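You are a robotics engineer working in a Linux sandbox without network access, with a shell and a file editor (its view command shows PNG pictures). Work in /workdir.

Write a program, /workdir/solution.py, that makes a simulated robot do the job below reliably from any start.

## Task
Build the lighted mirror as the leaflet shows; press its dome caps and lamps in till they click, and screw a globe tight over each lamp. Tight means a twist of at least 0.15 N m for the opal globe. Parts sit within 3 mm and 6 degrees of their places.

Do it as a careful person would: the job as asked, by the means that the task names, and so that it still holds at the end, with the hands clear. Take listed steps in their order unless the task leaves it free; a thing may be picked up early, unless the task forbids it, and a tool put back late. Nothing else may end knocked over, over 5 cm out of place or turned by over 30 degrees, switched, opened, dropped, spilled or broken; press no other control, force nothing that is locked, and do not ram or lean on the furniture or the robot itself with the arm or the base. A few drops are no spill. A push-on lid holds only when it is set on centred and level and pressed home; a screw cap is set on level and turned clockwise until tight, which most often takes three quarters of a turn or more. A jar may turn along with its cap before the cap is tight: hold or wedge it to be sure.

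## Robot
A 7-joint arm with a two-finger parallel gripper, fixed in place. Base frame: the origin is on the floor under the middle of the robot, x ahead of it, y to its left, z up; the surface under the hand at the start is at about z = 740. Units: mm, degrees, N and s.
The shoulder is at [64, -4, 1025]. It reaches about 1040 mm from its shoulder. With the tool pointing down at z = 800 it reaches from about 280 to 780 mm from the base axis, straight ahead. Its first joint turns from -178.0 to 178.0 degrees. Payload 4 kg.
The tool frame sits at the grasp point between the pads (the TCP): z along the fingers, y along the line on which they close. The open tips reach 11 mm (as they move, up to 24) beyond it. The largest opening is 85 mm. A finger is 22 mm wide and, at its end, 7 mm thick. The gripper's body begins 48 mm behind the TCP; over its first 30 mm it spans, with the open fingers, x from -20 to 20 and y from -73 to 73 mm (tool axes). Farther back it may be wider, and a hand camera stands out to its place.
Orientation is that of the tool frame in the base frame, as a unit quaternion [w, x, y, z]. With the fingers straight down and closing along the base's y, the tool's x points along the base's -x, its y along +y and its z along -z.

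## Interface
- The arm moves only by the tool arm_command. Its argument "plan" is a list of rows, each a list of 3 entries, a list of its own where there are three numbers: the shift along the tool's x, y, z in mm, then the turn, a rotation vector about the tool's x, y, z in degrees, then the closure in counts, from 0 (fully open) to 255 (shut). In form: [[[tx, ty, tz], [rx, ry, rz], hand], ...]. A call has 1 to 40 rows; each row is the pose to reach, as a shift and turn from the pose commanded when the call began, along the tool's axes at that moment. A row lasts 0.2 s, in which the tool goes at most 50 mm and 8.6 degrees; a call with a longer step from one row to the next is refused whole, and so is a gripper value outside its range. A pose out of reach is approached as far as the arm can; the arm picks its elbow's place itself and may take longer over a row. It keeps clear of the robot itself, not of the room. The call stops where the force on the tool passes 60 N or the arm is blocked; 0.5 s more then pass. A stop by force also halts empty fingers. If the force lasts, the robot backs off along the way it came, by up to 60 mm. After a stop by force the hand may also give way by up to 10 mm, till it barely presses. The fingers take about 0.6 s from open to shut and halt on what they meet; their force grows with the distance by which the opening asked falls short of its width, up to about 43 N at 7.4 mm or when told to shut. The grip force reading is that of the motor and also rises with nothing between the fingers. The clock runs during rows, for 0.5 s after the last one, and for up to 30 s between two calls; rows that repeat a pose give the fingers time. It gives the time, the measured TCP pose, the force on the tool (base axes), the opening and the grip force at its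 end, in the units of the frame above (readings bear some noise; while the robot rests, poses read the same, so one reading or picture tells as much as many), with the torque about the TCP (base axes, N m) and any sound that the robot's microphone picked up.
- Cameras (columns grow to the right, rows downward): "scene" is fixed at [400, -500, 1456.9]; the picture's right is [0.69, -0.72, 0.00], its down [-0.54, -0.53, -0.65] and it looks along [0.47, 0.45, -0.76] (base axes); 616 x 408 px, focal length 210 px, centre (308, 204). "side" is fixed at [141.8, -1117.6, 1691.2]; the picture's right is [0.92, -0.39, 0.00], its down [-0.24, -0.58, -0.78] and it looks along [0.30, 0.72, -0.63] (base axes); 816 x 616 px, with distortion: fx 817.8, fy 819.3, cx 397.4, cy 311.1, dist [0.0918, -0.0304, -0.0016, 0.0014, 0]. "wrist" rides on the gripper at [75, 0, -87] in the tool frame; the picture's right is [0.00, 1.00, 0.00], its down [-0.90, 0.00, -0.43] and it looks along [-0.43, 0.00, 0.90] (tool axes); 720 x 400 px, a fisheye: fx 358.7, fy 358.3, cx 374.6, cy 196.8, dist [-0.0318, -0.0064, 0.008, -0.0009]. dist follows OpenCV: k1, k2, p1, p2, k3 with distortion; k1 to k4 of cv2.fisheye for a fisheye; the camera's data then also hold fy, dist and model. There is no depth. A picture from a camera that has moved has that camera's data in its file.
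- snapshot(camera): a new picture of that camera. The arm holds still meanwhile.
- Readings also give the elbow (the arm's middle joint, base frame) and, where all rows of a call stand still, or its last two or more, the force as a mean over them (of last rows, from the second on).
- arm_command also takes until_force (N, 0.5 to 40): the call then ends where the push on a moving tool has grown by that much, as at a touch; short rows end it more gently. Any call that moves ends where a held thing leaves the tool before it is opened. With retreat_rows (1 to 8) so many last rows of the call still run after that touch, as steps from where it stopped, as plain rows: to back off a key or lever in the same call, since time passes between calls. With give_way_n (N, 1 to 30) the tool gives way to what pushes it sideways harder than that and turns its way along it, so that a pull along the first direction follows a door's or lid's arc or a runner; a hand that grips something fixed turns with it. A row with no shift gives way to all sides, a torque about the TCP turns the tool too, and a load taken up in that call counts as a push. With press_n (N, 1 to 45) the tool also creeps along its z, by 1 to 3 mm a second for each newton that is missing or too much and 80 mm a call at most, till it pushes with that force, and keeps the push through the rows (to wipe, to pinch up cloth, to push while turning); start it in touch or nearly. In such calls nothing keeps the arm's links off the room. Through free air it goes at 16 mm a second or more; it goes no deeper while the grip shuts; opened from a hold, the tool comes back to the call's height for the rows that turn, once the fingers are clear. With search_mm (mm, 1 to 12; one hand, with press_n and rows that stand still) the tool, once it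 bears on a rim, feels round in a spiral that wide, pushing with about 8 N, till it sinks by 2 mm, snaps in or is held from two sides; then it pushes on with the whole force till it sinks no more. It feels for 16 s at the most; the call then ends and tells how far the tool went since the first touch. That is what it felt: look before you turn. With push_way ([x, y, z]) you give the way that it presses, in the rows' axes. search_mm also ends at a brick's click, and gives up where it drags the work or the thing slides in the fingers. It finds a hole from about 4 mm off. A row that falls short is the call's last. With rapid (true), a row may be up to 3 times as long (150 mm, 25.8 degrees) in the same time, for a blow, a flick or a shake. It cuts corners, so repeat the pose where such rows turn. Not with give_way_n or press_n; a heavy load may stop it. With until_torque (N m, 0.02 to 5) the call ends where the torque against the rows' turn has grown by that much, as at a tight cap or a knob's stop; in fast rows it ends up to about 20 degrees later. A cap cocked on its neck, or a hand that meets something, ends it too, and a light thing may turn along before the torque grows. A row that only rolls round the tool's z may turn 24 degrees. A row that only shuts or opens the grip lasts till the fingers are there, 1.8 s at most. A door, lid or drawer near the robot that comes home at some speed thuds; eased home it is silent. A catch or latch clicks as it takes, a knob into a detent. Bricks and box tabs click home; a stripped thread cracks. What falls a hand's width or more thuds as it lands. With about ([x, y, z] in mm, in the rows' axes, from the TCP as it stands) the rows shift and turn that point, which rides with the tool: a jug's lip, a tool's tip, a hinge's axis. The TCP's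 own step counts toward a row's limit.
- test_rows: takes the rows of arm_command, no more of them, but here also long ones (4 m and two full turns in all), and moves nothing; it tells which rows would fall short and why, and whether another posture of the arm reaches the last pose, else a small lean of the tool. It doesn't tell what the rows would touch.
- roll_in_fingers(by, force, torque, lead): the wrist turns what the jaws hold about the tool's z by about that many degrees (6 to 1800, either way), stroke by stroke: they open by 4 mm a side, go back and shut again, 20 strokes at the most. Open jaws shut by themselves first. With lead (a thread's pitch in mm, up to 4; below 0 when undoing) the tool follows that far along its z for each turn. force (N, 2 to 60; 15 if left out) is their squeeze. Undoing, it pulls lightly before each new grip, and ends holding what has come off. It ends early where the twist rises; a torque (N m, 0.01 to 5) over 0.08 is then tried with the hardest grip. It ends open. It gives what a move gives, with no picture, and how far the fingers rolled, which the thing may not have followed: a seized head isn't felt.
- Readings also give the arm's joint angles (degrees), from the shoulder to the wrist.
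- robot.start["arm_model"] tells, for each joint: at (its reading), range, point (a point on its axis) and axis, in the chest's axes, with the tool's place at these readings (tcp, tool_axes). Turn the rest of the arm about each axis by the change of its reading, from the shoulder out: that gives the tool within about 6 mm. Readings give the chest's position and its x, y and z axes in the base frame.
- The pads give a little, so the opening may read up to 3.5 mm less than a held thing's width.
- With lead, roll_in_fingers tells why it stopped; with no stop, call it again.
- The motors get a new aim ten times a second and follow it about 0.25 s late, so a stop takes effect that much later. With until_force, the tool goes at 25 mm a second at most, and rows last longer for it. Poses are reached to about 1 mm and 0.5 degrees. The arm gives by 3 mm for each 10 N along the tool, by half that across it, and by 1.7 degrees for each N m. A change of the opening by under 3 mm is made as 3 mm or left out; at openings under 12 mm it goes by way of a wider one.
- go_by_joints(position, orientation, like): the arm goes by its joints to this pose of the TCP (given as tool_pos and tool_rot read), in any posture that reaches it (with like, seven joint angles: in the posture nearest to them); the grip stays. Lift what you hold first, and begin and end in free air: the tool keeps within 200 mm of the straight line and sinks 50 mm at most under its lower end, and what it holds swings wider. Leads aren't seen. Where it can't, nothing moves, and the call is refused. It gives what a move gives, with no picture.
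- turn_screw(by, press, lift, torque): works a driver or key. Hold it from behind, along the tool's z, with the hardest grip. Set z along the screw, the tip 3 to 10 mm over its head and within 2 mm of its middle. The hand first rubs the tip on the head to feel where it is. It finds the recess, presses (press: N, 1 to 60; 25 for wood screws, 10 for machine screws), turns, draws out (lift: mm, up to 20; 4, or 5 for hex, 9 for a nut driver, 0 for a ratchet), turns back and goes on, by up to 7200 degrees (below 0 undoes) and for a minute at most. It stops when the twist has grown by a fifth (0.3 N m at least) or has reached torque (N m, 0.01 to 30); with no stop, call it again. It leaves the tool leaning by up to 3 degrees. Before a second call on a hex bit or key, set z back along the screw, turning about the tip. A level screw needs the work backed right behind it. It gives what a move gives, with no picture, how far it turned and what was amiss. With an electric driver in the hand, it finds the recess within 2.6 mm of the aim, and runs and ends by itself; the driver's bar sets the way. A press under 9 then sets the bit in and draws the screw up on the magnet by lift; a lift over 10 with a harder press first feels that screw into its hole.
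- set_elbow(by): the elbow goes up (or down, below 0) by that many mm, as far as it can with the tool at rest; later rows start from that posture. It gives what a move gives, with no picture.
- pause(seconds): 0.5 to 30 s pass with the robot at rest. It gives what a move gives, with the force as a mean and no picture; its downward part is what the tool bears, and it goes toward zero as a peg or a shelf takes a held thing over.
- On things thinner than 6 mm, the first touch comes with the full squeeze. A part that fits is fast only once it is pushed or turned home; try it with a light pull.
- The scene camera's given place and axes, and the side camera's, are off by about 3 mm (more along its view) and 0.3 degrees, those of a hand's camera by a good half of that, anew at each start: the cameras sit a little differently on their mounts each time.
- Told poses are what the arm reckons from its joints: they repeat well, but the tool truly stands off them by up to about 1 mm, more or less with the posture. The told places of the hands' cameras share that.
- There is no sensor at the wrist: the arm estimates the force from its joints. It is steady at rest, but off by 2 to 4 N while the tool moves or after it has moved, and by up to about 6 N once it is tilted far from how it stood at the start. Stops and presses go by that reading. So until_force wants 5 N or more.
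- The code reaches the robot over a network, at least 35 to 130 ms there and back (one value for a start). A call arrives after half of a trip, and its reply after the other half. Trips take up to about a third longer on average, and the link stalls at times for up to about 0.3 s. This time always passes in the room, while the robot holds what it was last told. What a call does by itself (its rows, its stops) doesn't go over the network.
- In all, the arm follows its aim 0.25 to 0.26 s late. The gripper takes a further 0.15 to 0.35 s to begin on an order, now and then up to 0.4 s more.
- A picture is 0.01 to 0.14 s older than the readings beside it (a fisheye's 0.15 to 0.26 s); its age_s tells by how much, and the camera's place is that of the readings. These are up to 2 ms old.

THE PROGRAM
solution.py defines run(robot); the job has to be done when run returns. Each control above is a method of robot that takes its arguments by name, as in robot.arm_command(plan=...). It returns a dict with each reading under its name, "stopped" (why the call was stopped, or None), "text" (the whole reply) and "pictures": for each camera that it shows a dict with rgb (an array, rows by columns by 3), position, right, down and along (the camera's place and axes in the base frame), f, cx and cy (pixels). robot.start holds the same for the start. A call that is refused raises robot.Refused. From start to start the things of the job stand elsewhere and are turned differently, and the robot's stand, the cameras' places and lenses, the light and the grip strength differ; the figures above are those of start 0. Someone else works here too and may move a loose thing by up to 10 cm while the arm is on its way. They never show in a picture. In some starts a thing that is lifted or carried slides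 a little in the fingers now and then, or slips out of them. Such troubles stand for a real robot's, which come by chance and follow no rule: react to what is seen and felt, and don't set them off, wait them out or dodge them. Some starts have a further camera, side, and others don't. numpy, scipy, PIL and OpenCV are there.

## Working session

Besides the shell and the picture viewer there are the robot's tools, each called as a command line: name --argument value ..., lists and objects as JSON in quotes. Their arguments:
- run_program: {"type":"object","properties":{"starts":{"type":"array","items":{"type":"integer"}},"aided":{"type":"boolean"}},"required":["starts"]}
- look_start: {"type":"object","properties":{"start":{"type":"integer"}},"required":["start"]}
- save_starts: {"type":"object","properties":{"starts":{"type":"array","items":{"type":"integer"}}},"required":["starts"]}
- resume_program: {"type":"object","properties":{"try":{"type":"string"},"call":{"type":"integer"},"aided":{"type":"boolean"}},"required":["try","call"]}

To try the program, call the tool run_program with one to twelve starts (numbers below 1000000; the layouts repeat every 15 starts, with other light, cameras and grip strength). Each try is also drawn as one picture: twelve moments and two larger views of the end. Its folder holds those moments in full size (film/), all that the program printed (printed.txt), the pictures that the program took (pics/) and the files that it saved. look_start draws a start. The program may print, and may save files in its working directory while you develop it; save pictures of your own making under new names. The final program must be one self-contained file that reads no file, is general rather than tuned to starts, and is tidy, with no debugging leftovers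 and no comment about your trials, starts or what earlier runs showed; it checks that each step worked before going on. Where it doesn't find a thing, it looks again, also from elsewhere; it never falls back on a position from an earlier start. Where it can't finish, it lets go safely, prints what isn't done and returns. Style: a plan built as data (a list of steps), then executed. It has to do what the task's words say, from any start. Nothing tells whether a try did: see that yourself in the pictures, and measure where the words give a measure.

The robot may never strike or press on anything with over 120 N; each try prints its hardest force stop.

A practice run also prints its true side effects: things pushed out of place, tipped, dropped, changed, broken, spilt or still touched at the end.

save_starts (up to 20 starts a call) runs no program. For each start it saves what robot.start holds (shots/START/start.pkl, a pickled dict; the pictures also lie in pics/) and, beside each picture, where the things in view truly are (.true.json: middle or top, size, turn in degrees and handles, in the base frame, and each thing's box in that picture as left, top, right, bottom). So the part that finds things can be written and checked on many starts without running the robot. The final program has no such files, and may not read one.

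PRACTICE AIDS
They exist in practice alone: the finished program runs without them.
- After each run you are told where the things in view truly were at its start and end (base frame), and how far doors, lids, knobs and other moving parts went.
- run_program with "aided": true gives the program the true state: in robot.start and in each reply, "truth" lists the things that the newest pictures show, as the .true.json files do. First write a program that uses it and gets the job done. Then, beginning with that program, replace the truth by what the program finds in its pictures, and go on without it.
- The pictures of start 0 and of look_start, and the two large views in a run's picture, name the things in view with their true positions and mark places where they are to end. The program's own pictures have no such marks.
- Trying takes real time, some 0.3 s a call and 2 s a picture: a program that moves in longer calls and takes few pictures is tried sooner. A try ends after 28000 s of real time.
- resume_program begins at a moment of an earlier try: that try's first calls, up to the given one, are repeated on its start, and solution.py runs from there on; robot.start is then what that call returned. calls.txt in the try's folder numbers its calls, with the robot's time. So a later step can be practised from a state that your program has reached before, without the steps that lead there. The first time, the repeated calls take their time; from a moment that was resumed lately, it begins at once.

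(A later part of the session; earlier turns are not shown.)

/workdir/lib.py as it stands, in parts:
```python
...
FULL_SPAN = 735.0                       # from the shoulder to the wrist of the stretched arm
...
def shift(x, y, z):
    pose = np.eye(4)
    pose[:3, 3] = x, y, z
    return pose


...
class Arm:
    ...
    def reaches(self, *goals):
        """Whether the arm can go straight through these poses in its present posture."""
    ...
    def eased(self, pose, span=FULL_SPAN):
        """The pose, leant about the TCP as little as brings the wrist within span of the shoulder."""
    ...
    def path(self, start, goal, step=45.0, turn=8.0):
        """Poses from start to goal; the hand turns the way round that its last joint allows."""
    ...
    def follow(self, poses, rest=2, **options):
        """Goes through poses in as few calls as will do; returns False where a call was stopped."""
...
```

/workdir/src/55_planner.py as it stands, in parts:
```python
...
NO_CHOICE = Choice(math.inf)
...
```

```bash
cd /workdir && cat src/50_arm.py src/55_planner.py
```

```text
# ---------------------------------------------------------------- the arm

SHUT = 255


def closure_for(width):
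    return int(round(np.clip((85.0 - width) * 3.0, 0, SHUT)))


class Arm:
    """Moves the tool to poses in the base frame. Rows count from the commanded pose, so that is tracked."""

    def __init__(self, robot):
        self.robot = robot
        self.state = robot.start
        self.aim = self.pose
        self.aim_samples = 1
        self.clicks = 0
        self.closure = closure_for(self.width)
        self.camera = Camera(robot.start["pictures"]["wrist"], self.pose)
        self.shoulder = np.add(robot.start["chest position"], robot.start["arm_model"]["point"][0]) * [1, 1, 0]
        self.shoulder[2] = robot.start["chest position"][2]

    @property
    def pose(self):
        w, x, y, z = self.state["tool_rot"]
        pose = shift(*self.state["tool_pos"])
        pose[:3, :3] = Rotation.from_quat([x, y, z, w]).as_matrix()
        return pose

    @property
    def width(self):
        return self.state["width"]

    @property
    def stopped(self):
        return self.state["stopped"] or ""

    @property
    def joints(self):
        return self.state["joint angles"]

    def look(self):
        picture = self.robot.snapshot(camera="wrist")["pictures"]["wrist"]
        return View(self.camera, picture["rgb"], self.pose, self.width)

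    def aimed(self, point, distance, heading, pitch):
        """The pose at which the camera looks straight at a point."""
        turn = hand_turn(heading, pitch)
        return shift(*(point - apply(turn @ self.camera.mount, (0, 0, distance)))) @ turn

    # -- reach

    def wrist_of(self, pose):
        return pose[..., :3, 3] - WRIST_TO_TCP * pose[..., :3, 2] - self.shoulder

    def strain(self, poses):
        """How near poses come to the arm's limits: 0 is easy, over 1 is out of reach."""
        wrist = self.wrist_of(poses)
        span = np.linalg.norm(wrist, axis=-1, keepdims=True)
        along = wrist / span
        across = UP - along * along[..., 2:]
        across /= np.linalg.norm(across, axis=-1, keepdims=True)
        foot = np.clip((UPPER_ARM ** 2 - FOREARM ** 2 + span ** 2) / (2 * span), -UPPER_ARM, UPPER_ARM)
        forearm = wrist - along * foot - across * np.sqrt(UPPER_ARM ** 2 - foot ** 2)
        forearm /= np.linalg.norm(forearm, axis=-1, keepdims=True)
        x, y, z = (poses[..., :3, i] for i in range(3))
        bend = np.degrees(np.arccos(np.clip((forearm * z).sum(-1), -1, 1)))
        sideways = np.cross(across, along)
        hinge = np.cross(forearm, z) + 0.3 * sideways
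        roll = np.degrees(np.arctan2((hinge * x).sum(-1), -(hinge * y).sum(-1)))
        twist = np.degrees(np.arccos(np.clip((hinge * sideways).sum(-1) / np.linalg.norm(hinge, axis=-1), -1, 1)))
        heading = np.degrees(np.arctan2(x[..., 1] + y[..., 0], x[..., 0] - y[..., 1])
                             - np.arctan2(wrist[..., 1], wrist[..., 0]))
        span = span[..., 0]
        return np.maximum.reduce([(span - 620) / (FULL_SPAN - 620), (400 - span) / 90, (bend - 80) / 25,
                                  (30 - bend) / 40, (np.abs(roll) - 105) / 45, (np.abs(wrap(heading)) - 120) / 45,
                                  (twist - 70) / 40, np.zeros_like(span)])

    @property
    def awkward(self):
        """Whether the arm has drifted far from its plain posture."""
        return self.state["elbow"][2] < self.shoulder[2] + 60 or (self.joints[5] < -20 and abs(self.joints[4]) > 90)

    def reaches(self, *goals):
        """Whether the arm can go straight through these poses in its present posture."""
        poses = [self.aim]
        for goal in goals:
            poses += self.path(poses[-1], goal, 90.0, 16.0)
        picks = np.unique(np.linspace(1, len(poses) - 1, 40).round().astype(int))
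        steps = [inverse(self.aim) @ poses[i] for i in picks]
        plan = [[step[:3, 3].tolist(), turn_of(step).tolist(), self.closure] for step in steps]
        return "would fall short" not in self.robot.test_rows(plan=plan)["text"]

    def eased(self, pose, span=FULL_SPAN):
        """The pose, leant about the TCP as little as brings the wrist within span of the shoulder."""
        for _ in range(3):
            wrist = self.wrist_of(pose)
            axis = np.cross(pose[:3, 2], wrist) / norm(wrist)
            if norm(wrist) > span and norm(axis) > 0.3:
                lean = math.degrees((norm(wrist) - span) / WRIST_TO_TCP) / norm(axis) ** 2
                pose = turned_at(pose, rot(axis * lean), pose[:3, 3])
        return pose

    def path(self, start, goal, step=45.0, turn=8.0):
        """Poses from start to goal; the hand turns the way round that its last joint allows."""
        (lean0, heading0), (lean1, heading1) = lean_and_heading(start), lean_and_heading(goal)
        side0, side1 = bearing(self.wrist_of(start)), bearing(self.wrist_of(goal))
        roll0 = wrap(heading0 - side0)
        if abs(roll0) > 150 and abs(self.joints[6]) > 100:
            roll0 = self.joints[6] + wrap(roll0 - self.joints[6])
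        spin = wrap(heading1 - heading0)
        if abs(spin) > 10:
            spin = wrap(heading1 - side1) + side1 - roll0 - side0
        way = goal[:3, 3] - start[:3, 3]
        count = max(1, math.ceil(norm(way) / step), math.ceil(math.hypot(norm(lean1 - lean0), spin) / turn))
        while True:
            poses = [self.eased(shift(*(start[:3, 3] + way * t)) @ rot(lean0 + (lean1 - lean0) * t)
                                @ hand_turn(heading0 + spin * t)) for t in np.arange(count + 1) / count]
            if max(norm(turn_of(a.T @ b)) for a, b in zip(poses, poses[1:])) <= turn + 0.01:
                return poses[1:]
            count += 1

    # -- moves

    def rows(self, rows, **options):
        """One call of arm_command; rows are (shift, turn) pairs."""
        plan = [[[float(v) for v in way], [float(v) for v in turn], self.closure] for way, turn in rows]
        self.state = self.robot.arm_command(plan=plan, **options)
        self.clicks += any(line.startswith("heard") and ("snap" in line or "click" in line)
                           for line in self.state["text"].splitlines())
        way, turn = rows[-1]
        if "on the row's line" in self.state["text"] and norm(way) > 1 and norm(turn) < 2:
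            share = np.dot(way, (inverse(self.aim) @ self.pose)[:3, 3]) / np.dot(way, way)
            self.aim, self.aim_samples = self.aim @ nudge(share * np.concatenate(rows[-1])), min(self.aim_samples, 2)
        elif self.stopped or "press_n" in options:
            self.aim, self.aim_samples = self.pose, 0
        else:
            self.aim = self.aim @ nudge(np.concatenate(rows[-1]))

    def _learn_aim(self):
        """In free air the tool stands at the commanded pose but for friction, which averages out."""
        miss = inverse(self.aim) @ self.pose
        if norm(miss[:3, 3]) > 2.5 or norm(turn_of(miss)) > 1.5:
            self.aim_samples = 0
        self.aim_samples += 1
        self.aim = self.aim @ nudge(np.concatenate([miss[:3, 3], turn_of(miss)]) * max(1 / self.aim_samples, 0.2))

    def follow(self, poses, rest=2, **options):
        """Goes through poses in as few calls as will do; returns False where a call was stopped."""
        poses = list(poses) + [poses[-1]] * rest
        while poses:
            rows, base = [], inverse(self.aim)
            for pose in poses[:40]:
                local = base @ pose
                way, turn = local[:3, 3], turn_of(local)
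                last_way, last_turn = rows[-1] if rows else (np.zeros(3), np.zeros(3))
                if rows and (norm(turn - last_turn) > 8.5 or norm(way - last_way) > 49.5):
                    break
                rows.append((way, turn))
            self.rows(rows, **options)
            if self.stopped:
                return False
            poses = poses[len(rows):]
        return True

    def move(self, *goals, step=40.0):
        """Straight moves through free air, easing round the corners."""
        poses = [self.aim]
        for goal in goals:
            poses += self.path(poses[-1], goal, step, 7.5)
            poses.append(poses[-1])
        if not self.follow(poses[1:], rest=1):
            raise Trouble(f"the arm {self.stopped}")
        miss = inverse(self.aim) @ self.pose
        self._learn_aim()
        if norm(miss[:3, 3]) > 8 or norm(turn_of(miss)) > 4:
            raise Trouble("the arm fell short of a pose")

    def rise(self, by, step=15.0):
        self.move(raised(self.aim, by), step=step)

    def lower(self, goal, beyond, force=7.0, gently=7.0):
        """Sinks to goal, or up to so far beyond, until it touches. Gives the height over goal at which it ended."""
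        near = raised(goal, min(gently, self.aim[2, 3] - goal[2, 3]))
        poses = self.path(self.aim, near, 5.0) + self.path(near, raised(goal, -beyond), 1.3)
        if not self.follow(poses, rest=1, until_force=force) and "as was asked" not in self.stopped:
            raise Trouble(f"the arm {self.stopped}")
        return self.pose[2, 3] - goal[2, 3]

    def press(self, force):
        """Pushes straight down, from a touch, until the push has grown by force."""
        self.lower(self.aim, 0.8 * force + 6, force)

    def search(self, force, width):
        """Feels for a hole under what the hand holds."""
        self.stay(10, press_n=force, search_mm=width, push_way=(-self.aim[2, :3]).tolist())

    def roll(self, angle):
        """Turns the hand about its own axis."""
        turns = np.linspace(0, angle, math.ceil(abs(angle) / 20) + 1)[1:]
        self.rows([(np.zeros(3), turn * UP) for turn in [*turns, angle]])
        if self.stopped:
            raise Trouble(f"the arm {self.stopped}")

    def go_by_joints(self, goal):
        """Goes to a pose in the plain posture, elbow up."""
        side = bearing(self.wrist_of(goal))
        x, y, z, w = Rotation.from_matrix(goal[:3, :3]).as_quat()
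        like = [side, 20.0, 0.0, 90.0, 0.0, 60.0, wrap(lean_and_heading(goal)[1] - side)]
        self.state = self.robot.go_by_joints(position=goal[:3, 3].tolist(), orientation=[w, x, y, z], like=like)
        self.aim, self.aim_samples = (self.pose, 0) if self.stopped else (goal, 2)

    def stay(self, rows=1, **options):
        self.rows([(np.zeros(3), np.zeros(3))] * rows, **options)

    def open(self, width):
        self.closure = closure_for(width)
        self.stay()

    def shut(self):
        self.closure = SHUT
        self.stay()
# ---------------------------------------------------------------- choosing grasps, places and ways

STAGING_COST = 3.0      # of putting a part down to take it anew
CORE = box((-3, 0, 3), (-3, 0, 3), (-3, 0, 3))


@dataclass
class Hold:
    """A thing in the hand: its pose in the tool's axes, its points there, and its width between the pads."""
    kind: Kind
    pose: np.ndarray
    width: float

    @property
    def points(self):
        return apply(self.pose, PANE_POINTS if self.kind is None else self.kind.points[::3])

    @property
    def square(self):
        """Whether the pads bear on its sides, so that pitching the hand tilts it."""
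        return abs(self.pose[1, 2]) < 0.15

    @property
    def pitch(self):
        """The hand's pitch at which it stands upright."""
        return math.degrees(math.atan2(self.pose[0, 2], -self.pose[2, 2]))

    @property
    def ready(self):
        return self.square and self.kind.pitches[0] <= self.pitch <= self.kind.pitches[1]

    def best_rest(self, pitch_now):
        """The number of the handiest rest in which it can be put down, and the hand's pitch for that."""
        if self.square:
            for number, tilt in enumerate(self.kind.rests):
                pitch = min(wrap(self.pitch + tilt), wrap(self.pitch - tilt), key=lambda p: abs(p - 8))
                if PITCHES[0] - 3 <= pitch <= PITCHES[-1] + 3:
                    return number, pitch
        return len(self.kind.rests) - 1, pitch_now

    def drop(self, pitch):
        """How far it hangs over the table when the finger tips touch."""
        turn, tips = hand_turn(0, pitch), box((-PAD_HALF, PAD_HALF), (0,), (tip_of(self.width),))
        return max(0.0, apply(turn, self.points)[:, 2].min() - apply(turn, tips)[:, 2].min())


@dataclass
class Choice:
    """A pose for the tool, with what goes with it."""
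    cost: float
    tool: np.ndarray = None
    opening: float = None
    hold: Hold = None
    place: tuple = None


NO_CHOICE = Choice(math.inf)


class Planner:
    def __init__(self, arm, table):
        self.arm, self.table = arm, table
        self.random = np.random.default_rng(0)
        self.whim = 0.0     # grows after a failure, so that the next choice is another

    def effort(self, poses):
        """The cost of poses for the arm."""
        strain = self.arm.strain(poses)
        return np.where(strain > 1.02, np.inf, 1.5 * strain ** 3) + self.whim * self.random.random(np.shape(strain))

    def viewpoints(self, centre, relief):
        """Two poses from which the camera sees a point closely, from different sides."""
        side = bearing(centre - self.arm.shoulder)
        options = list(itertools.product((190, 260), (0, -40, 40, -80, 80), (0, 15, 30, 45, 60), (0, -45, 45, -90, 90)))
        poses = np.array([self.arm.aimed(centre, distance, side + turn, pitch) @ shift(-25, across, 0)
                          for distance, turn, pitch, across in options])
        eyes = (poses @ self.arm.camera.mount)[:, :3, 3]
        costs = self.effort(poses) + [abs(angle_between(eye - centre, UP) - 30) / 25 + distance / 90 + abs(turn) / 200
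                                      + 5 * (not relief.shows(eye, centre))
                                      for eye, (distance, turn, _, _) in zip(eyes, options)]
        costs[relief.hand_lack(poses, 85, 12) > -15] = np.inf
        first = costs.argmin()
        costs += [abs(angle_between(eye - centre, eyes[first] - centre) - 55) / 20
                  + norm(turn_of(pose.T @ poses[first])) / 100 for eye, pose in zip(eyes, poses)]
        if np.isinf(costs.min()):
            raise Trouble("no way to look at a part")
        return poses[first], poses[costs.argmin()]

    # -- grasps

    def grasp(self, part, relief, to_use=True):
        """The best way to take a part: to put it in, or else to put it down so that it then can be."""
        kind, options = part.kind, []
        if part.tilt < 10 or part.tilt > 170:
            headings = range(0, 360, 15)
        else:
            headings = bearing(part.pose[:3, 2]) + np.arange(0, 360, 30 if kind is GLOBE else 90)
        for heading, pitch in itertools.product(headings, PITCHES):
            turn = hand_turn(heading, pitch)
            hold = Hold(kind, turn.T @ part.pose, np.ptp(part.points @ turn[:3, 1]))
            cost = self.effort(shift(*part.centre + 8 * UP - 15 * turn[:3, 2]) @ turn) + 1.5 * (not hold.square)
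            if hold.ready and to_use:
                cost += abs(hold.pitch + 30 * (kind is LAMP)) / (150 if kind is LAMP else 30)
            else:
                cost += STAGING_COST * (1 + hold.best_rest(pitch)[0]) + abs(pitch) / 200
            options.append((float(cost), heading, pitch, hold))
        best = NO_CHOICE
        for cost, heading, pitch, hold in sorted(options, key=lambda option: option[0]):
            if cost >= best.cost:
                break
            choice = self.fit_fingers(part, heading, pitch, hold, relief, hold.ready and to_use)
            choice.cost += cost
            if choice.cost < best.cost and hold.ready and to_use:
                choice.cost += min(self.seating(choice.hold, relief).cost, STAGING_COST + 1)
            best = min(best, choice, key=lambda c: c.cost)
        return best

    def fit_fingers(self, part, heading, pitch, hold, relief, ready):
        """Tries the fingers at some places along a part, each as low as the things round it allow."""
        kind, turn, width = part.kind, hand_turn(heading, pitch), hold.width
        ahead, side, tip = rot_z(heading)[:3, 0], turn[:3, 1], tip_of(width)
        sin, cos = math.sin(math.radians(pitch)), math.cos(math.radians(pitch))
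        contacts = apply(part.pose, kind.contacts) if hold.square or kind is GLOBE else part.centre + CORE
        middle, spread = contacts.mean(0), part.points @ side
        middle = middle + side * ((spread.min() + spread.max()) / 2 - middle @ side)
        offsets = np.arange(-12, 12.1, 3 if kind is GLOBE else 1.5)
        poses = np.array([shift(*(middle + ahead * (11 * sin + offset) - 13 * cos * UP - tip * turn[:3, 2])) @ turn
                          for offset in offsets])

        def grip_at(lifts):
            local = (contacts - (poses[:, :3, 3] + lifts[:, None] * UP)[:, None]) @ turn[:3, :3]
            depth = np.minimum(PAD_HALF - np.abs(local[..., 0]), tip - local[..., 2])
            return np.clip(depth, 0, 1).mean(1), np.clip(depth / 4, 0, 1).mean(1)

        def bare_at(lifts):
            corners = apply(turn, box((-PAD_HALF, PAD_HALF), (0,), (tip,))) - part.pose[:3, 3]
            return (corners @ part.pose[:3, 2]).min() + (poses[:, :3, 3] + lifts[:, None] * UP) @ part.pose[:3, 2]

        least = 0.9 if kind is GLOBE else 0.4 if hold.square else 0.6
        shut = relief.lack(poses, hand_points(round(width))[0], 0)
        best = Choice(math.inf)
        for gap, penalty in ((18, 0.0), (10, 0.2), (5, 0.6)):
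            lifts, safe_lifts = (np.maximum(np.maximum(relief.hand_lack(poses, width + gap, margin) + 0.5, shut) + 0.8, 0)
                                 for margin in (2, 6))
            share, firm = grip_at(lifts)
            costs = np.where(share < least, np.inf, penalty + 1.5 * (1 - firm) + 2 * (share - grip_at(safe_lifts)[0]))
            costs[ready & (bare_at(lifts) < kind.bare)] = np.inf
            for i in np.argsort(costs):
                if costs[i] >= best.cost:
                    break
                tool = raised(poses[i], lifts[i])
                held = Hold(kind, inverse(tool) @ part.pose, width)
                cost = costs[i] + (0 if ready else (held.drop(held.best_rest(pitch)[1]) / 4) ** 2)
                if cost < best.cost:
                    best = Choice(cost, tool, width + gap, held)
        return best

    def seating(self, hold, relief):
        """The best free pin or socket for a held part, and the way round to put it in."""
        kind = hold.kind
        places = [at for at in (PINS if kind is CAP else SOCKETS) if (kind, at) not in self.table.seated]
        if kind is GLOBE:
            places = [at for at in places if (LAMP, at) in self.table.seated]
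        options = list(itertools.product(places, 90 + np.arange(kind.spins) * 360 / kind.spins))
        to_tool = inverse(hold.pose)
        poses = np.array([self.table.frame @ flat_pose(*at, SEAT_HEIGHT, spin) @ to_tool for at, spin in options])
        costs = self.effort(poses)
        costs += 0.25 * np.array([places.index(at) for at, _ in options]) - min(costs.min(), 1) * (kind is GLOBE)
        best = NO_CHOICE
        for i in np.argsort(costs):
            if costs[i] >= best.cost:
                break
            tight, wide = (relief.hand_lack(poses[i:i + 1], hold.width + 9, margin)[0] for margin in (0, 4))
            cost = costs[i] + 0.8 * (wide > 0.5)
            if tight < (0.5 if kind is CAP else -1.5) and cost < best.cost:
                best = Choice(cost, poses[i], place=options[i])
        return best

    def resting_place(self, hold, to_use, away_from):
        """Where to put a held part down, so that it can be taken again in a better way."""
        table, chart, kind = self.table, self.table.chart, hold.kind
        relief = table.relief()
        spots = chart.ground[10::20, 10::20].reshape(-1, 3)
        spots = spots[chart.at(table.inland, spots)]
        lowest = chart.at(cv2.erode(relief.heights, disc(22)), spots)
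        flat = (relief.at(spots, 44) < lowest + 1) & (lowest < chart.level + 1)
        spots = np.column_stack([spots[:, :2], lowest])[flat]
        costs = (np.abs(np.linalg.norm((spots - self.arm.shoulder)[:, :2], axis=1) - 480) / 150
                 + np.linalg.norm(spots - away_from, axis=1) / 1500
                 + np.linalg.norm(spots - table.frame[:3, 3], axis=1) / 300 + (relief.at(spots, 90) - spots[:, 2]) / 60
                 + 3 * (np.linalg.norm(spots - away_from, axis=1) < 100) * (not to_use)
                 + self.whim * self.random.random(len(spots)))
        pitch = hold.best_rest(math.degrees(math.asin(self.arm.aim[2, 0])))[1]
        best = NO_CHOICE
        for i in np.argsort(costs)[:4]:
            for heading in range(0, 360, 30):
                turn = hand_turn(heading, pitch)
                points = apply(turn, hold.points)
                tool = shift(*(spots[i] - [*points[:, :2].mean(0), points[:, 2].min()])) @ turn
                lying, tool = Part(kind, tool @ hold.pose), raised(tool, hold.drop(pitch))
                cost = costs[i] + self.effort(tool)
                if cost < best.cost and relief.hand_lack(tool[None], hold.width + 14, 8)[0] < 1.5:
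                    cost += min(self.grasp(lying, relief).cost, 20) if to_use else 0
                    best = min(best, Choice(cost, tool, hold=Hold(kind, inverse(tool) @ lying.pose, hold.width)),
                               key=lambda c: c.cost)
        if best is NO_CHOICE:
            raise Trouble("no free place on the table")
        return best

    # -- ways

    def route(self, goal, hold):
        """Corners of a way to goal: up, across at a height that clears everything, and down."""
        arm, relief, start = self.arm, self.table.relief(), self.arm.aim
        middle = (start[:3, 3] + goal[:3, 3]) / 2
        hub = apply(self.table.frame, (-90, apply(inverse(self.table.frame), middle)[1], 130))
        vias = [[shift(*point) @ hand_turn(bearing(point - arm.shoulder) + turn, pitch)]
                for point in (middle, hub) for turn, pitch in ((0, 10), (-70, 0), (70, 0))]
        width, found = max(arm.width, 85 - arm.closure / 3), []
        for via in [[]] + vias:
            stops = [start] + via + [goal]
            poses = np.array([start] + [p for a, b in zip(stops, stops[1:]) for p in arm.path(a, b, 14.0)])
            lack = relief.hand_lack(poses, width, 8)
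            if hold is not None:
                lack = np.maximum(lack, relief.lack(poses, hold.points, 8))
            if lack.max() > -12:
                level = (poses[:, 2, 3] + lack).max() + 18
                poses[:, 2, 3] = np.maximum(poses[:, 2, 3], level)
                stops = [start] + [raised(stop, max(level - stop[2, 3], 0)) for stop in stops] + [goal]
            strain = arm.strain(np.array([arm.eased(pose, FULL_SPAN - 10) for pose in poses[::2]]))
            length = sum(norm(a[:3, 3] - b[:3, 3]) for a, b in zip(stops, stops[1:]))
            excess = max(strain.max() - max(strain[0], strain[-1], 0.95), 0)
            found.append((length + 60 * len(via) + 1500 * excess, stops))
            if not via and excess == 0 and length < norm(start[:3, 3] - goal[:3, 3]) + 160:
                break
        stops = min(found, key=lambda option: option[0])[1]
        corners = [b for a, b in zip(stops, stops[1:-1]) if not np.allclose(a, b) and not np.allclose(b, goal)]
        return [arm.eased(corner, FULL_SPAN - 10) for corner in corners] + [goal]
```

```bash
cd /workdir && cat src/60_job.py; cat t/dev.py t/devjob.py t/short.py t/lg.sh mk.sh t/ed.py
```

```text
# ---------------------------------------------------------------- the job

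COUNTS = {CAP: len(PINS), LAMP: len(SOCKETS), GLOBE: len(SOCKETS)}
ATTEMPTS = 6


class Builder:
    def __init__(self, robot):
        self.arm = Arm(robot)
        self.table = self.planner = self.hold = self.pane_source = None
        self.surveys = 0

    def travel(self, goal, *then):
        """Goes to goal over everything, in a posture from which the poses in then can be reached too."""
        arm = self.arm
        corners = self.planner.route(goal, self.hold)
        if arm.awkward or not arm.reaches(*corners, *then):
            self.straighten()
            corners = self.planner.route(goal, self.hold)
            if not arm.reaches(*corners, *then):
                raise Trouble("a pose is out of reach")
        arm.move(*corners)

    def straighten(self):
        """Takes the arm back to its plain posture, high over the near edge of the table."""
        arm = self.arm
        side = bearing(arm.aim[:3, 3] - arm.shoulder)
        point = arm.shoulder * [1, 1, 0] + apply(rot_z(side), (440, 0, self.table.chart.level + 260))
        lifted = raised(arm.aim, max(self.table.chart.level + 150 - arm.aim[2, 3], 0))
        for pose in (lifted, shift(*point - lifted[:3, 3]) @ lifted):
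            pose = arm.eased(pose, FULL_SPAN - 20)
            if pose is lifted or arm.reaches(pose):
                arm.follow(arm.path(arm.aim, pose))
        arm.go_by_joints(shift(*point) @ hand_turn(side, 10))

    # -- looking

    def find_frame(self):
        """Looks round the robot until the frame is in sight."""
        arm, views = self.arm, []
        first = bearing(arm.pose[:3, 3] - arm.shoulder)
        arm.closure = 0
        for side in sorted(range(-90, 91, 30), key=lambda side: abs(side - first / 3)):
            point = arm.shoulder * [1, 1, 0] + apply(rot_z(side), (480, 0, TABLE_GUESS))
            arm.go_by_joints(arm.aimed(point, 440, side, 25))
            arm.stay()
            views.append(arm.look())
            try:
                arm.camera.wood = wood_colour(views)
            except Trouble:
                continue
            frame = spot_frame([View(arm.camera, v.rgb, v.tool, v.width) for v in views], arm.shoulder)
            if frame is not None:
                self.table = Table(frame)
                self.planner = Planner(arm, self.table)
                return
        raise Trouble("the frame is nowhere to be seen")

    def survey(self):
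        """Takes pictures of the whole table, each time from other places, and reads them."""
        arm, table, views = self.arm, self.table, []
        dx, dy = ((0, 0), (30, 70), (-30, -70), (-20, 110))[self.surveys % 4]
        arm.closure = 0
        for row, (x, pitch) in enumerate(((-230, 10), (-20, 25), (170, 40))):
            for y in (340, 0, -340)[::(-1) ** row]:
                point = apply(table.chart.origin, (x + dx, y + dy, 0))
                poses = [arm.aimed(point, 400, bearing(point - arm.shoulder), p) for p in range(pitch, 70, 5)]
                pose = next((p for p in poses if arm.strain(p) < 0.7), poses[-1])
                if self.surveys:
                    self.travel(pose)
                else:
                    arm.move(pose)
                if abs(arm.joints[2]) > 35 and not views:
                    arm.go_by_joints(pose)
                views.append(arm.look())
        if not self.surveys:
            calibrate(views)
            arm.camera.wood = wood_colour(views)
        self.surveys += 1
        table.read(views, {kind: count - sum(k is kind for k, _ in table.seated) for kind, count in COUNTS.items()})

    def inspect(self, part):
        """Measures a loose part from close by."""
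        views = []
        self.arm.closure = 0
        for pose in self.planner.viewpoints(part.centre, self.table.relief(part)):
            self.travel(pose)
            views.append(self.arm.look())
        seen = self.table.measure_again(part, views)
        if seen.likeness < 0.5:
            raise Trouble(f"the {part.kind.name} is not where it was")
        part.pose, part.likeness = self.table.grounded(seen), seen.likeness

    def look_at_hold(self):
        """Corrects the held part's pose by a picture."""
        view, hold = self.arm.look(), self.hold
        part = Part(hold.kind, view.tool @ hold.pose)
        if hold.kind.give:
            seen = refine(view, part, part.axes(view.tool[:3, 1]), hold.kind.give)
            if seen.likeness > 0.5:
                hold.pose = inverse(view.tool) @ seen.pose

    def check_hold(self):
        if abs(self.arm.width - self.hold.width) > 5:
            raise Trouble("what the hand held has slipped out")

    # -- taking and putting down

    def choose(self, kind):
        """The part of this kind that is easiest to take, or else another part that is in the way of one."""
        table, planner = self.table, self.planner
        parts = [part for part in table.loose if part.kind is kind]
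        if not parts:
            raise Trouble(f"no {kind.name} in sight")
        costs = [planner.grasp(part, table.relief(part)).cost - part.likeness for part in parts]
        if min(costs) < math.inf:
            return parts[int(np.argmin(costs))]
        for other in sorted(table.loose, key=lambda other: min(norm(other.centre - p.centre) for p in parts)):
            if planner.grasp(other, table.relief(other), to_use=False).cost < math.inf:
                return other
        return parts[0]

    def take(self, part, to_use):
        """Grips a loose part and lifts it."""
        arm, kind = self.arm, part.kind
        self.inspect(part)
        grasp = self.planner.grasp(part, self.table.relief(part), to_use)
        if grasp.tool is None:
            raise Trouble(f"no room for the fingers round the {kind.name}")
        arm.closure = closure_for(grasp.opening)
        self.travel(raised(grasp.tool, 50 if kind is GLOBE else 40), grasp.tool)
        view = self.table.uncluttered([arm.look()], part.centre)[0]
        seen = refine(view, part, shift(*part.centre), (3, 3, 0, 0, 0, 0))
        if seen.likeness < 0.35 or norm(seen.centre - part.centre) > 6:
            raise Trouble(f"the {kind.name} is not where it was")
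        tool = shift(*seen.centre - part.centre) @ grasp.tool
        arm.move(raised(tool, 30))
        if arm.lower(tool, 0) > 4.5:
            raise Trouble(f"the fingers met something beside the {kind.name}")
        if arm.stopped:
            arm.rise(1.3)
        self.hold = grasp.hold
        self.hold.pose[[0, 2], 3] = (inverse(arm.pose) @ seen.pose)[[0, 2], 3]
        arm.shut()
        self.check_hold()
        self.table.loose.remove(part)
        arm.rise(45)
        self.check_hold()
        self.look_at_hold()

    def put_down(self, to_use):
        """Sets the held part on a free place of the table."""
        arm, kind = self.arm, self.hold.kind
        place = self.planner.resting_place(self.hold, to_use, arm.aim[:3, 3])
        self.travel(raised(place.tool, 30), place.tool)
        arm.lower(place.tool, 6)
        arm.rise(0.6)
        self.let_go(14)
        part = Part(kind, place.tool @ place.hold.pose)
        self.table.loose.append(part)
        arm.rise(50)
        return part

    def let_go(self, gap):
        width, self.hold = self.hold.width, None
        self.arm.open(width + gap)

    def fetch(self, kind):
        """Ends with a part of this kind in the hand, held so that it can be put in."""
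        part = None
        for _ in range(7):
            part = part or self.choose(kind)
            self.take(part, part.kind is kind)
            if part.kind is not kind:
                part = None
                self.put_down(to_use=False)
            elif self.hold.ready and self.planner.seating(self.hold, self.table.relief()).tool is not None:
                return
            else:
                part = self.put_down(to_use=True)
        raise Trouble(f"could not get a good hold of a {kind.name}")

    # -- putting in

    def present(self):
        """Brings the held part just over a free pin or socket. Gives that place and the tool's pose when it is home."""
        arm, table, hold = self.arm, self.table, self.hold
        for _ in range(3):
            seating = self.planner.seating(hold, table.relief()) if hold.ready else NO_CHOICE
            if seating.tool is None:
                break
            self.travel(raised(seating.tool, hold.kind.hover), seating.tool)
            self.check_hold()
            frame = self.follow_frame(arm.look())
            at, spin = seating.place
            seat = levelled(frame @ flat_pose(*at, SEAT_HEIGHT, spin))
            tool = seat @ inverse(hold.pose)
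            change = inverse(seating.tool) @ tool
            if norm(change[:3, 3]) < 4 and norm(turn_of(change)) < 6:
                arm.move(raised(tool, hold.kind.hover - 8), step=10)
                tool = shift(*(tool[:3, 3] - arm.pose[:3, 3]) * [0.5, 0.5, 0]) @ tool
                return (hold.kind, at), flat_pose(*at, SEAT_HEIGHT, spin), tool
        raise Trouble(f"the {hold.kind.name} does not sit right in the hand")

    def engage(self, tool, entry):
        """Lowers the held thing onto its pin or into its socket. Gives its height over its seat."""
        arm = self.arm
        height = arm.lower(tool, 2, gently=entry + 4)
        for width in (3, 5):
            if height < entry - 3:
                break
            arm.search(10, width)
            height = arm.pose[2, 3] - tool[2, 3]
            if norm(arm.pose[:2, 3] - tool[:2, 3]) > 6:
                raise Trouble("the hand has slid off the place")
        return height

    def press_in(self, kind):
        """A cap or lamp: onto its place, and pressed until it clicks."""
        arm = self.arm
        self.fetch(kind)
        place, seat, tool = self.present()
        clicks = arm.clicks
        if self.engage(tool, kind.entry) > kind.entry - 2 and arm.clicks == clicks:
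            raise Trouble(f"the {kind.name} does not go in")
        for force in (26, 38):
            if arm.clicks == clicks:
                arm.press(force)
        if arm.clicks == clicks:
            raise Trouble(f"the {kind.name} did not click")
        self.let_go(9)
        self.table.seated[place] = seat
        arm.rise(45)

    def screw_on(self, kind):
        """A globe: over a lamp, and turned clockwise until it is tight."""
        arm = self.arm
        self.fetch(kind)
        place, seat, tool = self.present()
        if arm.lower(raised(tool, kind.entry), 6) > 4:
            raise Trouble("the globe does not go over the lamp")
        axis = (tool @ self.hold.pose)[:3, 3]
        turned = 0
        while turned < THREAD_ANGLE + 800:
            angle = self.twist(axis, arm.joints[6] + 140)
            turned += angle
            if arm.stopped and self.twist(axis, 40) < 25:
                break
            arm.open(self.hold.width + 9)
            arm.rise(1)
            arm.roll(arm.joints[6] - 140)
            arm.shut()
        else:
            raise Trouble("the globe does not get tight")
        if turned < THREAD_ANGLE - 300:
            raise Trouble("the globe jams")
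        self.let_go(9)
        self.table.seated[place] = seat
        arm.rise(45)

    def twist(self, axis, angle):
        """Turns the held globe clockwise along its thread, with a light push, until it resists. Gives the angle."""
        arm, start, before = self.arm, self.arm.aim, self.arm.joints[6]
        poses = [raised(turned_at(start, rot_z(-a), axis), -1 - THREAD_PITCH * a / 360)
                 for a in np.linspace(0, angle, math.ceil(angle / 8.2) + 1)[1:]]
        if not arm.follow(poses, rest=1, until_torque=0.3) and "torque" not in arm.stopped:
            raise Trouble(f"the arm {arm.stopped}")
        rolled = before - arm.joints[6]
        return rolled + wrap(bearing(start[:3, 0]) - bearing(arm.pose[:3, 0]) - rolled)

    def lay_pane(self, _):
        """The pane: by its boss onto the frame's four pins, the boss toward the switch."""
        arm, table = self.arm, self.table
        seat = shift(0, 0, FRAME_TOP)
        grip = min((shift(BOSS_AT, 0, 28) @ hand_turn(heading) for heading in (90, -90)),
                   key=lambda grip: arm.strain(np.array([table.pane @ grip, table.frame @ seat @ grip])).max())
        arm.closure = 0
        self.travel(raised(table.frame @ seat @ grip, 65))
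        self.follow_frame(arm.look())
        self.take_pane(grip)
        target = table.frame @ seat
        self.travel(raised(target @ inverse(self.hold.pose), 30))
        self.check_hold()
        view = arm.look()
        pane, fit = table.fit_pane([view], view.tool @ self.hold.pose)
        if fit < 0.3:
            raise Trouble("the pane has shifted in the hand")
        tool = target @ inverse(pane) @ view.tool
        arm.move(raised(tool, 20), step=8)
        self.engage(tool, PIN_TOP - FRAME_TOP)
        if not arm.stopped and arm.pose[2, 3] > tool[2, 3] + 1:
            arm.lower(tool, 2)
        if arm.pose[2, 3] > tool[2, 3] + 5:
            raise Trouble("the pane does not go onto the pins")
        self.let_go(16)
        table.pane, table.pane_home = target, True
        arm.closure = 0
        arm.rise(70)
        view = arm.look()
        self.follow_frame(view)
        pane, fit = table.fit_pane([view], table.pane)
        off = inverse(table.pane) @ pane
        if fit < 0.3 or norm(off[:3, 3]) > 3 or norm(turn_of(off)) > 2:
            table.pane_home = False
            raise Trouble("the pane does not lie in its place")

    def take_pane(self, grip):
        arm, table = self.arm, self.table
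        self.travel(raised(table.pane @ grip, 60), table.pane @ grip)
        pane, fit = table.fit_pane([arm.look()], table.pane)
        if fit < 0.4:
            raise Trouble("the pane is not where it was")
        self.pane_source = pane @ grip
        arm.closure = closure_for(2 * BOSS_RADIUS + 16)
        arm.move(raised(self.pane_source, 28))
        if arm.lower(self.pane_source, 0) > 4:
            raise Trouble("the fingers met something over the pane")
        self.hold = Hold(None, inverse(grip), 2 * BOSS_RADIUS)
        self.hold.pose[2, 3] = (inverse(arm.pose) @ pane)[2, 3]
        arm.shut()
        self.check_hold()
        table.pane = None
        arm.rise(30, step=8)

    def follow_frame(self, view):
        """Corrects the frame's place by a close picture."""
        held = [] if self.hold is None else [apply(view.tool, self.hold.points)]
        frame, fit = self.table.fit_frame([view], held)
        if fit < 0.35:
            raise Trouble("the frame is not where it was")
        self.table.move_frame(frame)
        return frame

    # -- carrying out steps

    def recover(self):
        """Frees the hand after a failure."""
        arm = self.arm
        if self.hold is None or abs(arm.width - self.hold.width) > 5:
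            self.hold = None
            arm.open(arm.width + 8)
            arm.rise(50)
        elif self.hold.kind is None:
            arm.rise(25)
            self.travel(raised(self.pane_source, 30))
            arm.lower(self.pane_source, 8)
            self.let_go(16)
            arm.rise(50)
        else:
            arm.rise(40)
            self.put_down(to_use=True)

    def carry_out(self, action, kind):
        """Does one step, looking at the whole table anew after each failure."""
        for attempt in range(ATTEMPTS):
            try:
                if self.table is None:
                    self.find_frame()
                if attempt or not self.surveys:
                    self.survey()
                self.planner.whim = 0.8 * max(attempt - 1, 0)
                action(self, kind)
                return True
            except (Trouble, self.arm.robot.Refused) as trouble:
                print(f"Trouble: {trouble}.")
            for _ in range(3):
                try:
                    self.recover()
                    break
                except (Trouble, self.arm.robot.Refused) as trouble:
                    print(f"Trouble: {trouble}.")
        return False


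PLAN = ([("lay the pane on the pins", Builder.lay_pane, None)]
        + [(f"press in dome cap {n + 1}", Builder.press_in, CAP) for n in range(COUNTS[CAP])]
        + [(f"press in lamp {n + 1}", Builder.press_in, LAMP) for n in range(COUNTS[LAMP])]
        + [(f"screw on globe {n + 1}", Builder.screw_on, GLOBE) for n in range(COUNTS[GLOBE])])


def run(robot):
    builder = Builder(robot)
    for number, (_, action, kind) in enumerate(PLAN):
        if not builder.carry_out(action, kind):
            print("Not done: " + "; ".join(name for name, _, _ in PLAN[number:]) + ".")
            return
    builder.arm.rise(100)
    print("The mirror is built.")
import pickle, time
np.set_printoptions(precision=2,suppress=True,linewidth=200)
LOG=open('log.txt','w',buffering=1)
def log(*a): print(*a,file=LOG)
class Spy:
    """logs the calls and keeps the pictures"""
    def __init__(s,robot): s.r=robot; s.start=robot.start; s.Refused=robot.Refused; s.n=0; s.last=robot.start; s.t0=time.time(); s.tag=''; s.truth=robot.start.get('truth')
    def __getattr__(s,name):
        def f(**k):
            s.n+=1; t=time.time()
            try: o=getattr(s.r,name)(**k)
            except s.Refused as e: s.n-=1; log('REFUSED',name,e); raise
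            if name=='snapshot':
                p=dict(o['pictures'][k['camera']]); rgb=p.pop('rgb')
                cv2.imwrite('v%04d.png'%s.n,np.ascontiguousarray(rgb[:,:,::-1]))
                pickle.dump(dict(picture=p,truth=o.get('truth'),tag=s.tag,state={a:b for a,b in s.last.items() if a not in('pictures','truth')}),open('v%04d.pkl'%s.n,'wb'))
                s.truth=o.get('truth'); log('#%d snap %s'%(s.n,s.tag))
            elif name=='test_rows':
                if 'short' in o['text']: log('!!! #%d test'%s.n,o['text'])
            elif 'tool_pos' in o:
                s.last=o
                std=('time','tool_pos','tool_rot','force','wrist_torque','width','gripper_force','joint angles','elbow','chest','joints allow','mean force')
                extra=[l.replace("the force on the tool changed by as much as was asked; the commanded pose now lies on the row's line, as far along as the tool got",'TOUCH') for l in o['text'].split('\n') if not l.startswith(std)]
                log('#%d'%s.n,name[:4],len(k.get('plan',[])),{a:b for a,b in k.items() if a not in('plan','position','orientation','like','push_way')} or '','t',o['time'],'r%.0f'%(time.time()-s.t0),o['tool_pos'],'F',o['force'],'Tz',o['wrist_torque'][2],'w',o['width'],'j',[round(j) for j in o['joint angles']],*extra)
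            return o
        return f
CAM=shift(75.2,0,-87.5)@np.array([[0,-.9024,-.4309,0],[1,0,0,0],[0,-.4309,.9024,0],[0,0,0,1]])
def aimed(pt,dist,heading,pitch):
    R=hand_turn(heading,pitch); c=R@CAM
    return shift(*(np.array(pt,float)-dist*c[:3,2]-c[:3,3]))@R
import traceback,inspect as _insp
_run=run
B=None
def loc(p): return apply(inverse(B.table.frame),p).round(1)
def truth_near(c,name=''):
    ts=[t for t in (B.arm.robot.truth or []) if name in t['name']]
    if not ts: return ''
    t=min(ts,key=lambda t:norm(t['centre']-c)); return 'dTRUE %s tilt %s yaw %s'%((c-t['centre']).round(1),t['tilt'],t['yaw'])
def hook(owner,name,after=None,before=None):
    f=getattr(owner,name) if owner is not None else globals()[name]
    static=owner is not None and isinstance(_insp.getattr_static(owner,name),staticmethod)
    def g(*a,**k):
        if before: before(*a,**k)
        r=f(*a,**k)
        if after: after(r,*a,**k)
        return r
    if owner is None: globals()[name]=g
    else: setattr(owner,name,staticmethod(g) if static else g)
def _init(r,s,robot):
    global B; B=s
def dpart(p): return '%s %s tilt %.1f like %.2f %s'%(p.kind.name,loc(p.centre),p.tilt,p.likeness,truth_near(p.centre,p.kind.name))
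def dhold(h): return 'hold %s alpha %.1f skew %.1f roll %.1f'%(apply(h.pose,(0,0,h.kind.middle)).round(2),h.pitch,math.degrees(math.asin(h.pose[1,2])),wrap(math.degrees(math.atan2(h.pose[1,0],h.pose[1,1])),180))
def dtool(t): return 'at %s head %d pitch %d'%(loc(t[:3,3]),wrap(bearing(t[:3,1])+90-bearing(B.table.frame[:3,0])),math.degrees(math.asin(t[2,0])))
def _read(r,T,views,wanted):
    log('= table',T.frame[:3,3].round(1),[(k.name,sum(p.kind is k for p in T.loose),n) for k,n in wanted.items()],[n for n in('pane','board','rack','leaflet') if getattr(T,n) is None],'mount',B.arm.camera.mount[:3,3].round(2),'weak',[(p.kind.name,loc(p.centre),round(p.likeness,2)) for p in T.loose if p.likeness<.7])
    pickle.dump(dict(vars(B.arm.camera)),open('cam.pk','wb'))
def tag(t):
    def f(s,*a,**k): s.arm.robot.tag=t
    return f
hook(Builder,'__init__',_init)
hook(Table,'read',_read)
hook(Builder,'find_frame',None,tag('first')); hook(Builder,'survey',None,tag('survey'))
hook(Builder,'inspect',lambda r,s,p:(log('= inspected',dpart(p)),tag('hover')(s)),lambda s,p:tag('part %s %d %d %d'%(p.kind.name.split()[1],*p.centre))(s))
def held_truth(s):
    h=s.hold; T=s.arm.pose; c=apply(T@h.pose,(0,0,{CAP:7,LAMP:16,GLOBE:23}.get(h.kind,11)))
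    ts=[t for t in (s.arm.robot.truth or []) if (h.kind.name if h.kind else 'pane') in t['name']]
    if not ts: return
    t=min(ts,key=lambda t:norm(t['centre']-c))
    if norm(t['centre']-c)<30: log('= truth-hold in tool axes',((t['centre']-c)@T[:3,:3]).round(1),'tilt %s (mine %.1f) yaw %s (mine %.1f)'%(t['tilt'],angle_between((T@h.pose)[:3,2],UP),t['yaw'],bearing((T@h.pose)[:3,0])))
def _look(r,a):
    if B.hold is not None:
        held_truth(B)
        if B.hold.kind: pickle.dump((B.hold.kind.name,B.hold.pose,B.hold.width),open('h%04d.pk'%(a.robot.n),'wb'))
hook(Arm,'look',_look)
hook(Builder,'look_at_hold',lambda r,s:log('= held',dhold(s.hold)),lambda s:tag('held')(s))
hook(None,'refine',lambda r,v,p,side,slack:log('= refine',dpart(r),'moved',(r.centre-p.centre).round(1)))
def _grasp(r,s,part,relief,to_use=True):
    if _insp.stack()[2].function=='take': log('= grasp %.2f'%r.cost,r.tool is not None and '%s open %d %s %s'%(dtool(r.tool),r.opening,dhold(r.hold),r.hold.ready))
hook(Planner,'grasp',_grasp)
hook(Planner,'resting_place',lambda r,*a:log('= rest %.2f'%r.cost,dtool(r.tool)))
hook(Table,'fit_frame',lambda r,T,*a,**k:log('= frame fit %.2f'%r[1],(inverse(T.frame)@r[0])[:3,3].round(2),turn_of(inverse(T.frame)@r[0]).round(2),truth_near(r[0][:3,3],'frame')))
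hook(Table,'fit_pane',lambda r,v,g,*a,**k:log('= pane fit %.2f'%r[1],(inverse(g)@r[0])[:3,3].round(2),turn_of(inverse(g)@r[0]).round(2),truth_near(r[0][:3,3],'pane')))
hook(Builder,'present',lambda r,s:log('= present',r[0][1],dtool(r[2])))
hook(Arm,'lower',lambda r,s,g,*a,**k:log('= lowered %.1f'%r,(s.pose[:2,3]-g[:2,3]).round(1)))
hook(Builder,'twist',lambda r,*a:log('= twist %.0f'%r))
hook(Builder,'carry_out',None,lambda s,a,k:log('=== STEP',a.__name__,k and k.name,'call',s.arm.robot.n))
def _trouble(s,*a):
    Exception.__init__(s,*a); log('!!! TROUBLE',*a)
Trouble.__init__=_trouble
def run(robot):
    robot=Spy(robot)
    try: _run(robot)
    except Exception: log(traceback.format_exc()); raise
PLAN[:]=[PLAN[0],PLAN[1],PLAN[5],PLAN[11]]
ATTEMPTS=2
#!/bin/bash
# t/lg.sh RUN from to : log lines between calls
awk -v a=${2:-0} -v b=${3:-99999} '/^#/{n=substr($1,2)+0} n>=a && n<=b' /workdir/runs/$1/log.txt | grep -v '^#[0-9]* snap ' | sed -e 's/ Tz [-0-9.]*//;s/, /,/g;s/ arm_//;s/  */ /g;s/stopped: //' -e "s/'until_force'/uf/" | cut -c1-${W:-210}
#!/bin/bash
# usage: ./mk.sh [dev files appended]
cd /workdir; python3 - "$@" <<'P'
import sys,glob
parts=[open(f).read().strip('\n') for f in sorted(glob.glob('src/*.py'))]
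open('lib.py','w').write('\n\n\n'.join(parts)+'\n')
open('solution.py','w').write('\n\n\n'.join(parts+[open(f).read().strip('\n') for f in sys.argv[1:]])+'\n')
P
python3 -m py_compile solution.py
def sub(f,a,b,n=1):
    f='/workdir/'+f; s=open(f).read(); assert s.count(a)>=1,(f,a); open(f,'w').write(s.replace(a,b) if n==0 else s.replace(a,b,n))
def between(f,a,b,new):
    f='/workdir/'+f; s=open(f).read(); i=s.index(a); j=s.index(b,i+1) if b else len(s); open(f,'w').write(s[:i]+new+s[j:])
```

```bash
cd /workdir && python3 - <<'P'
from t.ed import *
sub('src/55_planner.py',"""        options = list(itertools.product(places, 90""","""        if not places:
            return NO_CHOICE
        options = list(itertools.product(places, 90""")
sub('src/60_job.py',"""        for pose in (lifted, shift(*point - lifted[:3, 3]) @ lifted):
            pose = arm.eased(pose, FULL_SPAN - 20)
            if pose is lifted or arm.reaches(pose):
                arm.follow(arm.path(arm.aim, pose))
""","""        arm.follow(arm.path(arm.aim, arm.eased(lifted, FULL_SPAN - 20)))
        drawn_in = arm.eased(shift(*point - lifted[:3, 3]) @ lifted, FULL_SPAN - 20)
        if arm.reaches(drawn_in):
            arm.follow(arm.path(arm.aim, drawn_in))
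""")
P
./mk.sh t/dev.py t/devjob.py && time python3 -m t.g1 013_start12 2>&1 | tail -40; free -m; du -sh runs; df -h /workdir | tail -1
```

```text
globe [  5. 369.  32.] t0 cost 3.08 head 29 pitch 7 open 61 w 43.0 sq 1 alpha 7 ready 0 part-in-tool [ 0.3 -0.   8.9] drop 0.0 0.6s 0.1s
      rest 5.14 [-199. -358.   33.] cost 3.04 head 0 pitch -7 open 61 w 43.0 sq 1 alpha -7 ready 0 part-in-tool [-0.3  0.   8.9] drop 0.0 13.1s
globe [  5. 295.  32.] t0 cost 3.04 head 89 pitch 7 open 61 w 43.0 sq 1 alpha 7 ready 0 part-in-tool [0.3 0.  8.9] drop 0.0 0.4s 0.1s
      rest 5.09 [-199. -358.   33.] cost 3.04 head 29 pitch -7 open 61 w 43.0 sq 1 alpha -7 ready 0 part-in-tool [-0.3  0.   8.9] drop 0.0 14.1s
globe [-279.  364.   24.] t0 cost 3.04 head 0 pitch -7 open 61 w 43.0 sq 1 alpha -7 ready 0 part-in-tool [-0.3  0.   8.9] drop 0.0 0.3s 0.1s
      rest 5.12 [-196. -357.   33.] cost 3.04 head 0 pitch -7 open 61 w 43.0 sq 1 alpha -7 ready 0 part-in-tool [-0.3  0.   8.9] drop 0.0 13.2s
globe [110. 227.  32.] t0 cost 3.08 head 0 pitch 14 open 61 w 43.0 sq 1 alpha 14 ready 0 part-in-tool [0.5 0.  9. ] drop 0.0 0.4s 0.1s
      rest 5.08 [-200. -359.   33.] cost 3.04 head 29 pitch -7 open 61 w 43.0 sq 1 alpha -7 ready 0 part-in-tool [-0.3  0.   8.9] drop 0.0 14.2s
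globe [-238.  145.   24.] t0 cost 3.04 head 0 pitch -7 open 61 w 43.0 sq 1 alpha -7 ready 0 part-in-tool [-0.3 -0.   8.9] drop 0.0 0.3s 0.1s
      rest 4.97 [-196. -357.   33.] cost 3.04 head 0 pitch -7 open 61 w 43.0 sq 1 alpha -7 ready 0 part-in-tool [-0.3  0.   8.9] drop 0.0 14.5s
globe [ -0. 194.  32.] t0 cost 3.04 head 0 pitch 7 open 61 w 43.0 sq 1 alpha 7 ready 0 part-in-tool [ 0.3 -0.   8.9] drop 0.0 0.3s 0.1s
      rest 5.03 [-199. -358.   33.] cost 3.04 head 29 pitch -7 open 61 w 43.0 sq 1 alpha -7 ready 0 part-in-tool [-0.3  0.   8.9] drop 0.0 15.5s
 lamp [-143.  366.    7.] t91 cost 3.58 head 46 pitch 0 open 24 w 14.2 sq 1 alpha 91 ready 0 part-in-tool [ 1.  -0.  17.7] drop 0.0 0.4s 0.1s
      rest 4.04 [-201. -362.   25.] cost 1.96 head -120 pitch 44 open 32 w 14.2 sq 1 alpha -44 ready 1 part-in-tool [-0.9  0.  25.4] drop 0.0 3.9s
 lamp [ 89. 387.  16.] t94 cost 4.87 head 26 pitch 22 open 51 w 32.6 sq 0 alpha -157 ready 0 part-in-tool [-4.  -1.2 18. ] drop 0.0 0.2s 0.1s
      rest 4.66 [-203. -401.   26.] cost 2.16 head -120 pitch 52 open 32 w 14.2 sq 1 alpha -42 ready 1 part-in-tool [-0.6  0.  25.6] drop 0.0 5.8s
 lamp [-147.   76.    7.] t87 cost 5.09 head -53 pitch 0 open 24 w 14.2 sq 1 alpha 87 ready 0 part-in-tool [ 8.5  0.  20.7] drop 0.0 0.9s 0.1s
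      rest 3.74 [-204. -408.   28.] cost 1.73 head -120 pitch 44 open 32 w 14.2 sq 1 alpha -44 ready 1 part-in-tool [-0.9 -0.  25.4] drop 0.0 4.5s
 lamp [138. 282.   8.] t82 cost 4.56 head 65 pitch 22 open 24 w 14.1 sq 1 alpha -60 ready 0 part-in-tool [-7.9  0.  17.8] drop 0.0 0.4s 0.1s
      rest 3.99 [-199. -400.   26.] cost 1.73 head -120 pitch 44 open 32 w 14.1 sq 1 alpha -45 ready 1 part-in-tool [-0.9  0.  25.4] drop 0.0 2.5s
 lamp [-103.  253.   15.] t89 NONE 1.1s 0.1s
 lamp [-153.  259.    7.] t91 cost 3.29 head 91 pitch 0 open 24 w 14.2 sq 1 alpha -91 ready 0 part-in-tool [ 3.5 -0.  17.6] drop 0.0 0.4s 0.1s
      rest 3.88 [-198. -399.   25.] cost 1.74 head -120 pitch 44 open 32 w 14.2 sq 1 alpha -45 ready 1 part-in-tool [-0.9  0.  25.4] drop 0.0 4.1s
e cap [ -97. -494.    7.] t0 cost 1.22 head -15 pitch 7 open 26 w 15.8 sq 1 alpha 7 ready 1 part-in-tool [ 6.6  0.  20.3] drop 0.0 2.4s 0.1s
      seat 0.0 ((80, 60), np.float64(90.0))
e cap [  44. -466.    7.] t0 cost 1.50 head -75 pitch 7 open 26 w 15.8 sq 1 alpha 7 ready 1 part-in-tool [ 3.7  0.  19.9] drop 0.0 1.5s 0.1s
      seat 0.0 ((80, 60), np.float64(90.0))
e cap [  74. -427.    7.] t0 cost 1.34 head -75 pitch 7 open 26 w 15.8 sq 1 alpha 7 ready 1 part-in-tool [-6.8  0.  18.5] drop 0.0 1.4s 0.1s
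      seat 0.0 ((80, 60), np.float64(90.0))
e cap [-179. -255.    7.] t0 cost 0.57 head -120 pitch 0 open 26 w 15.8 sq 1 alpha 0 ready 1 part-in-tool [ 1.5  0.  18. ] drop 0.0 2.0s 0.1s
      seat 0.00232523728119551 ((80, 60), np.float64(135.0))
               total        used        free      shared  buff/cache   available
Mem:            3984         333        3525          13         349        3651
Swap:              0           0           0
650M	runs
/dev/vda        252G  2.2G   80G   3% /
real	2m13.650s
user	2m13.960s
sys	0m0.178s
```

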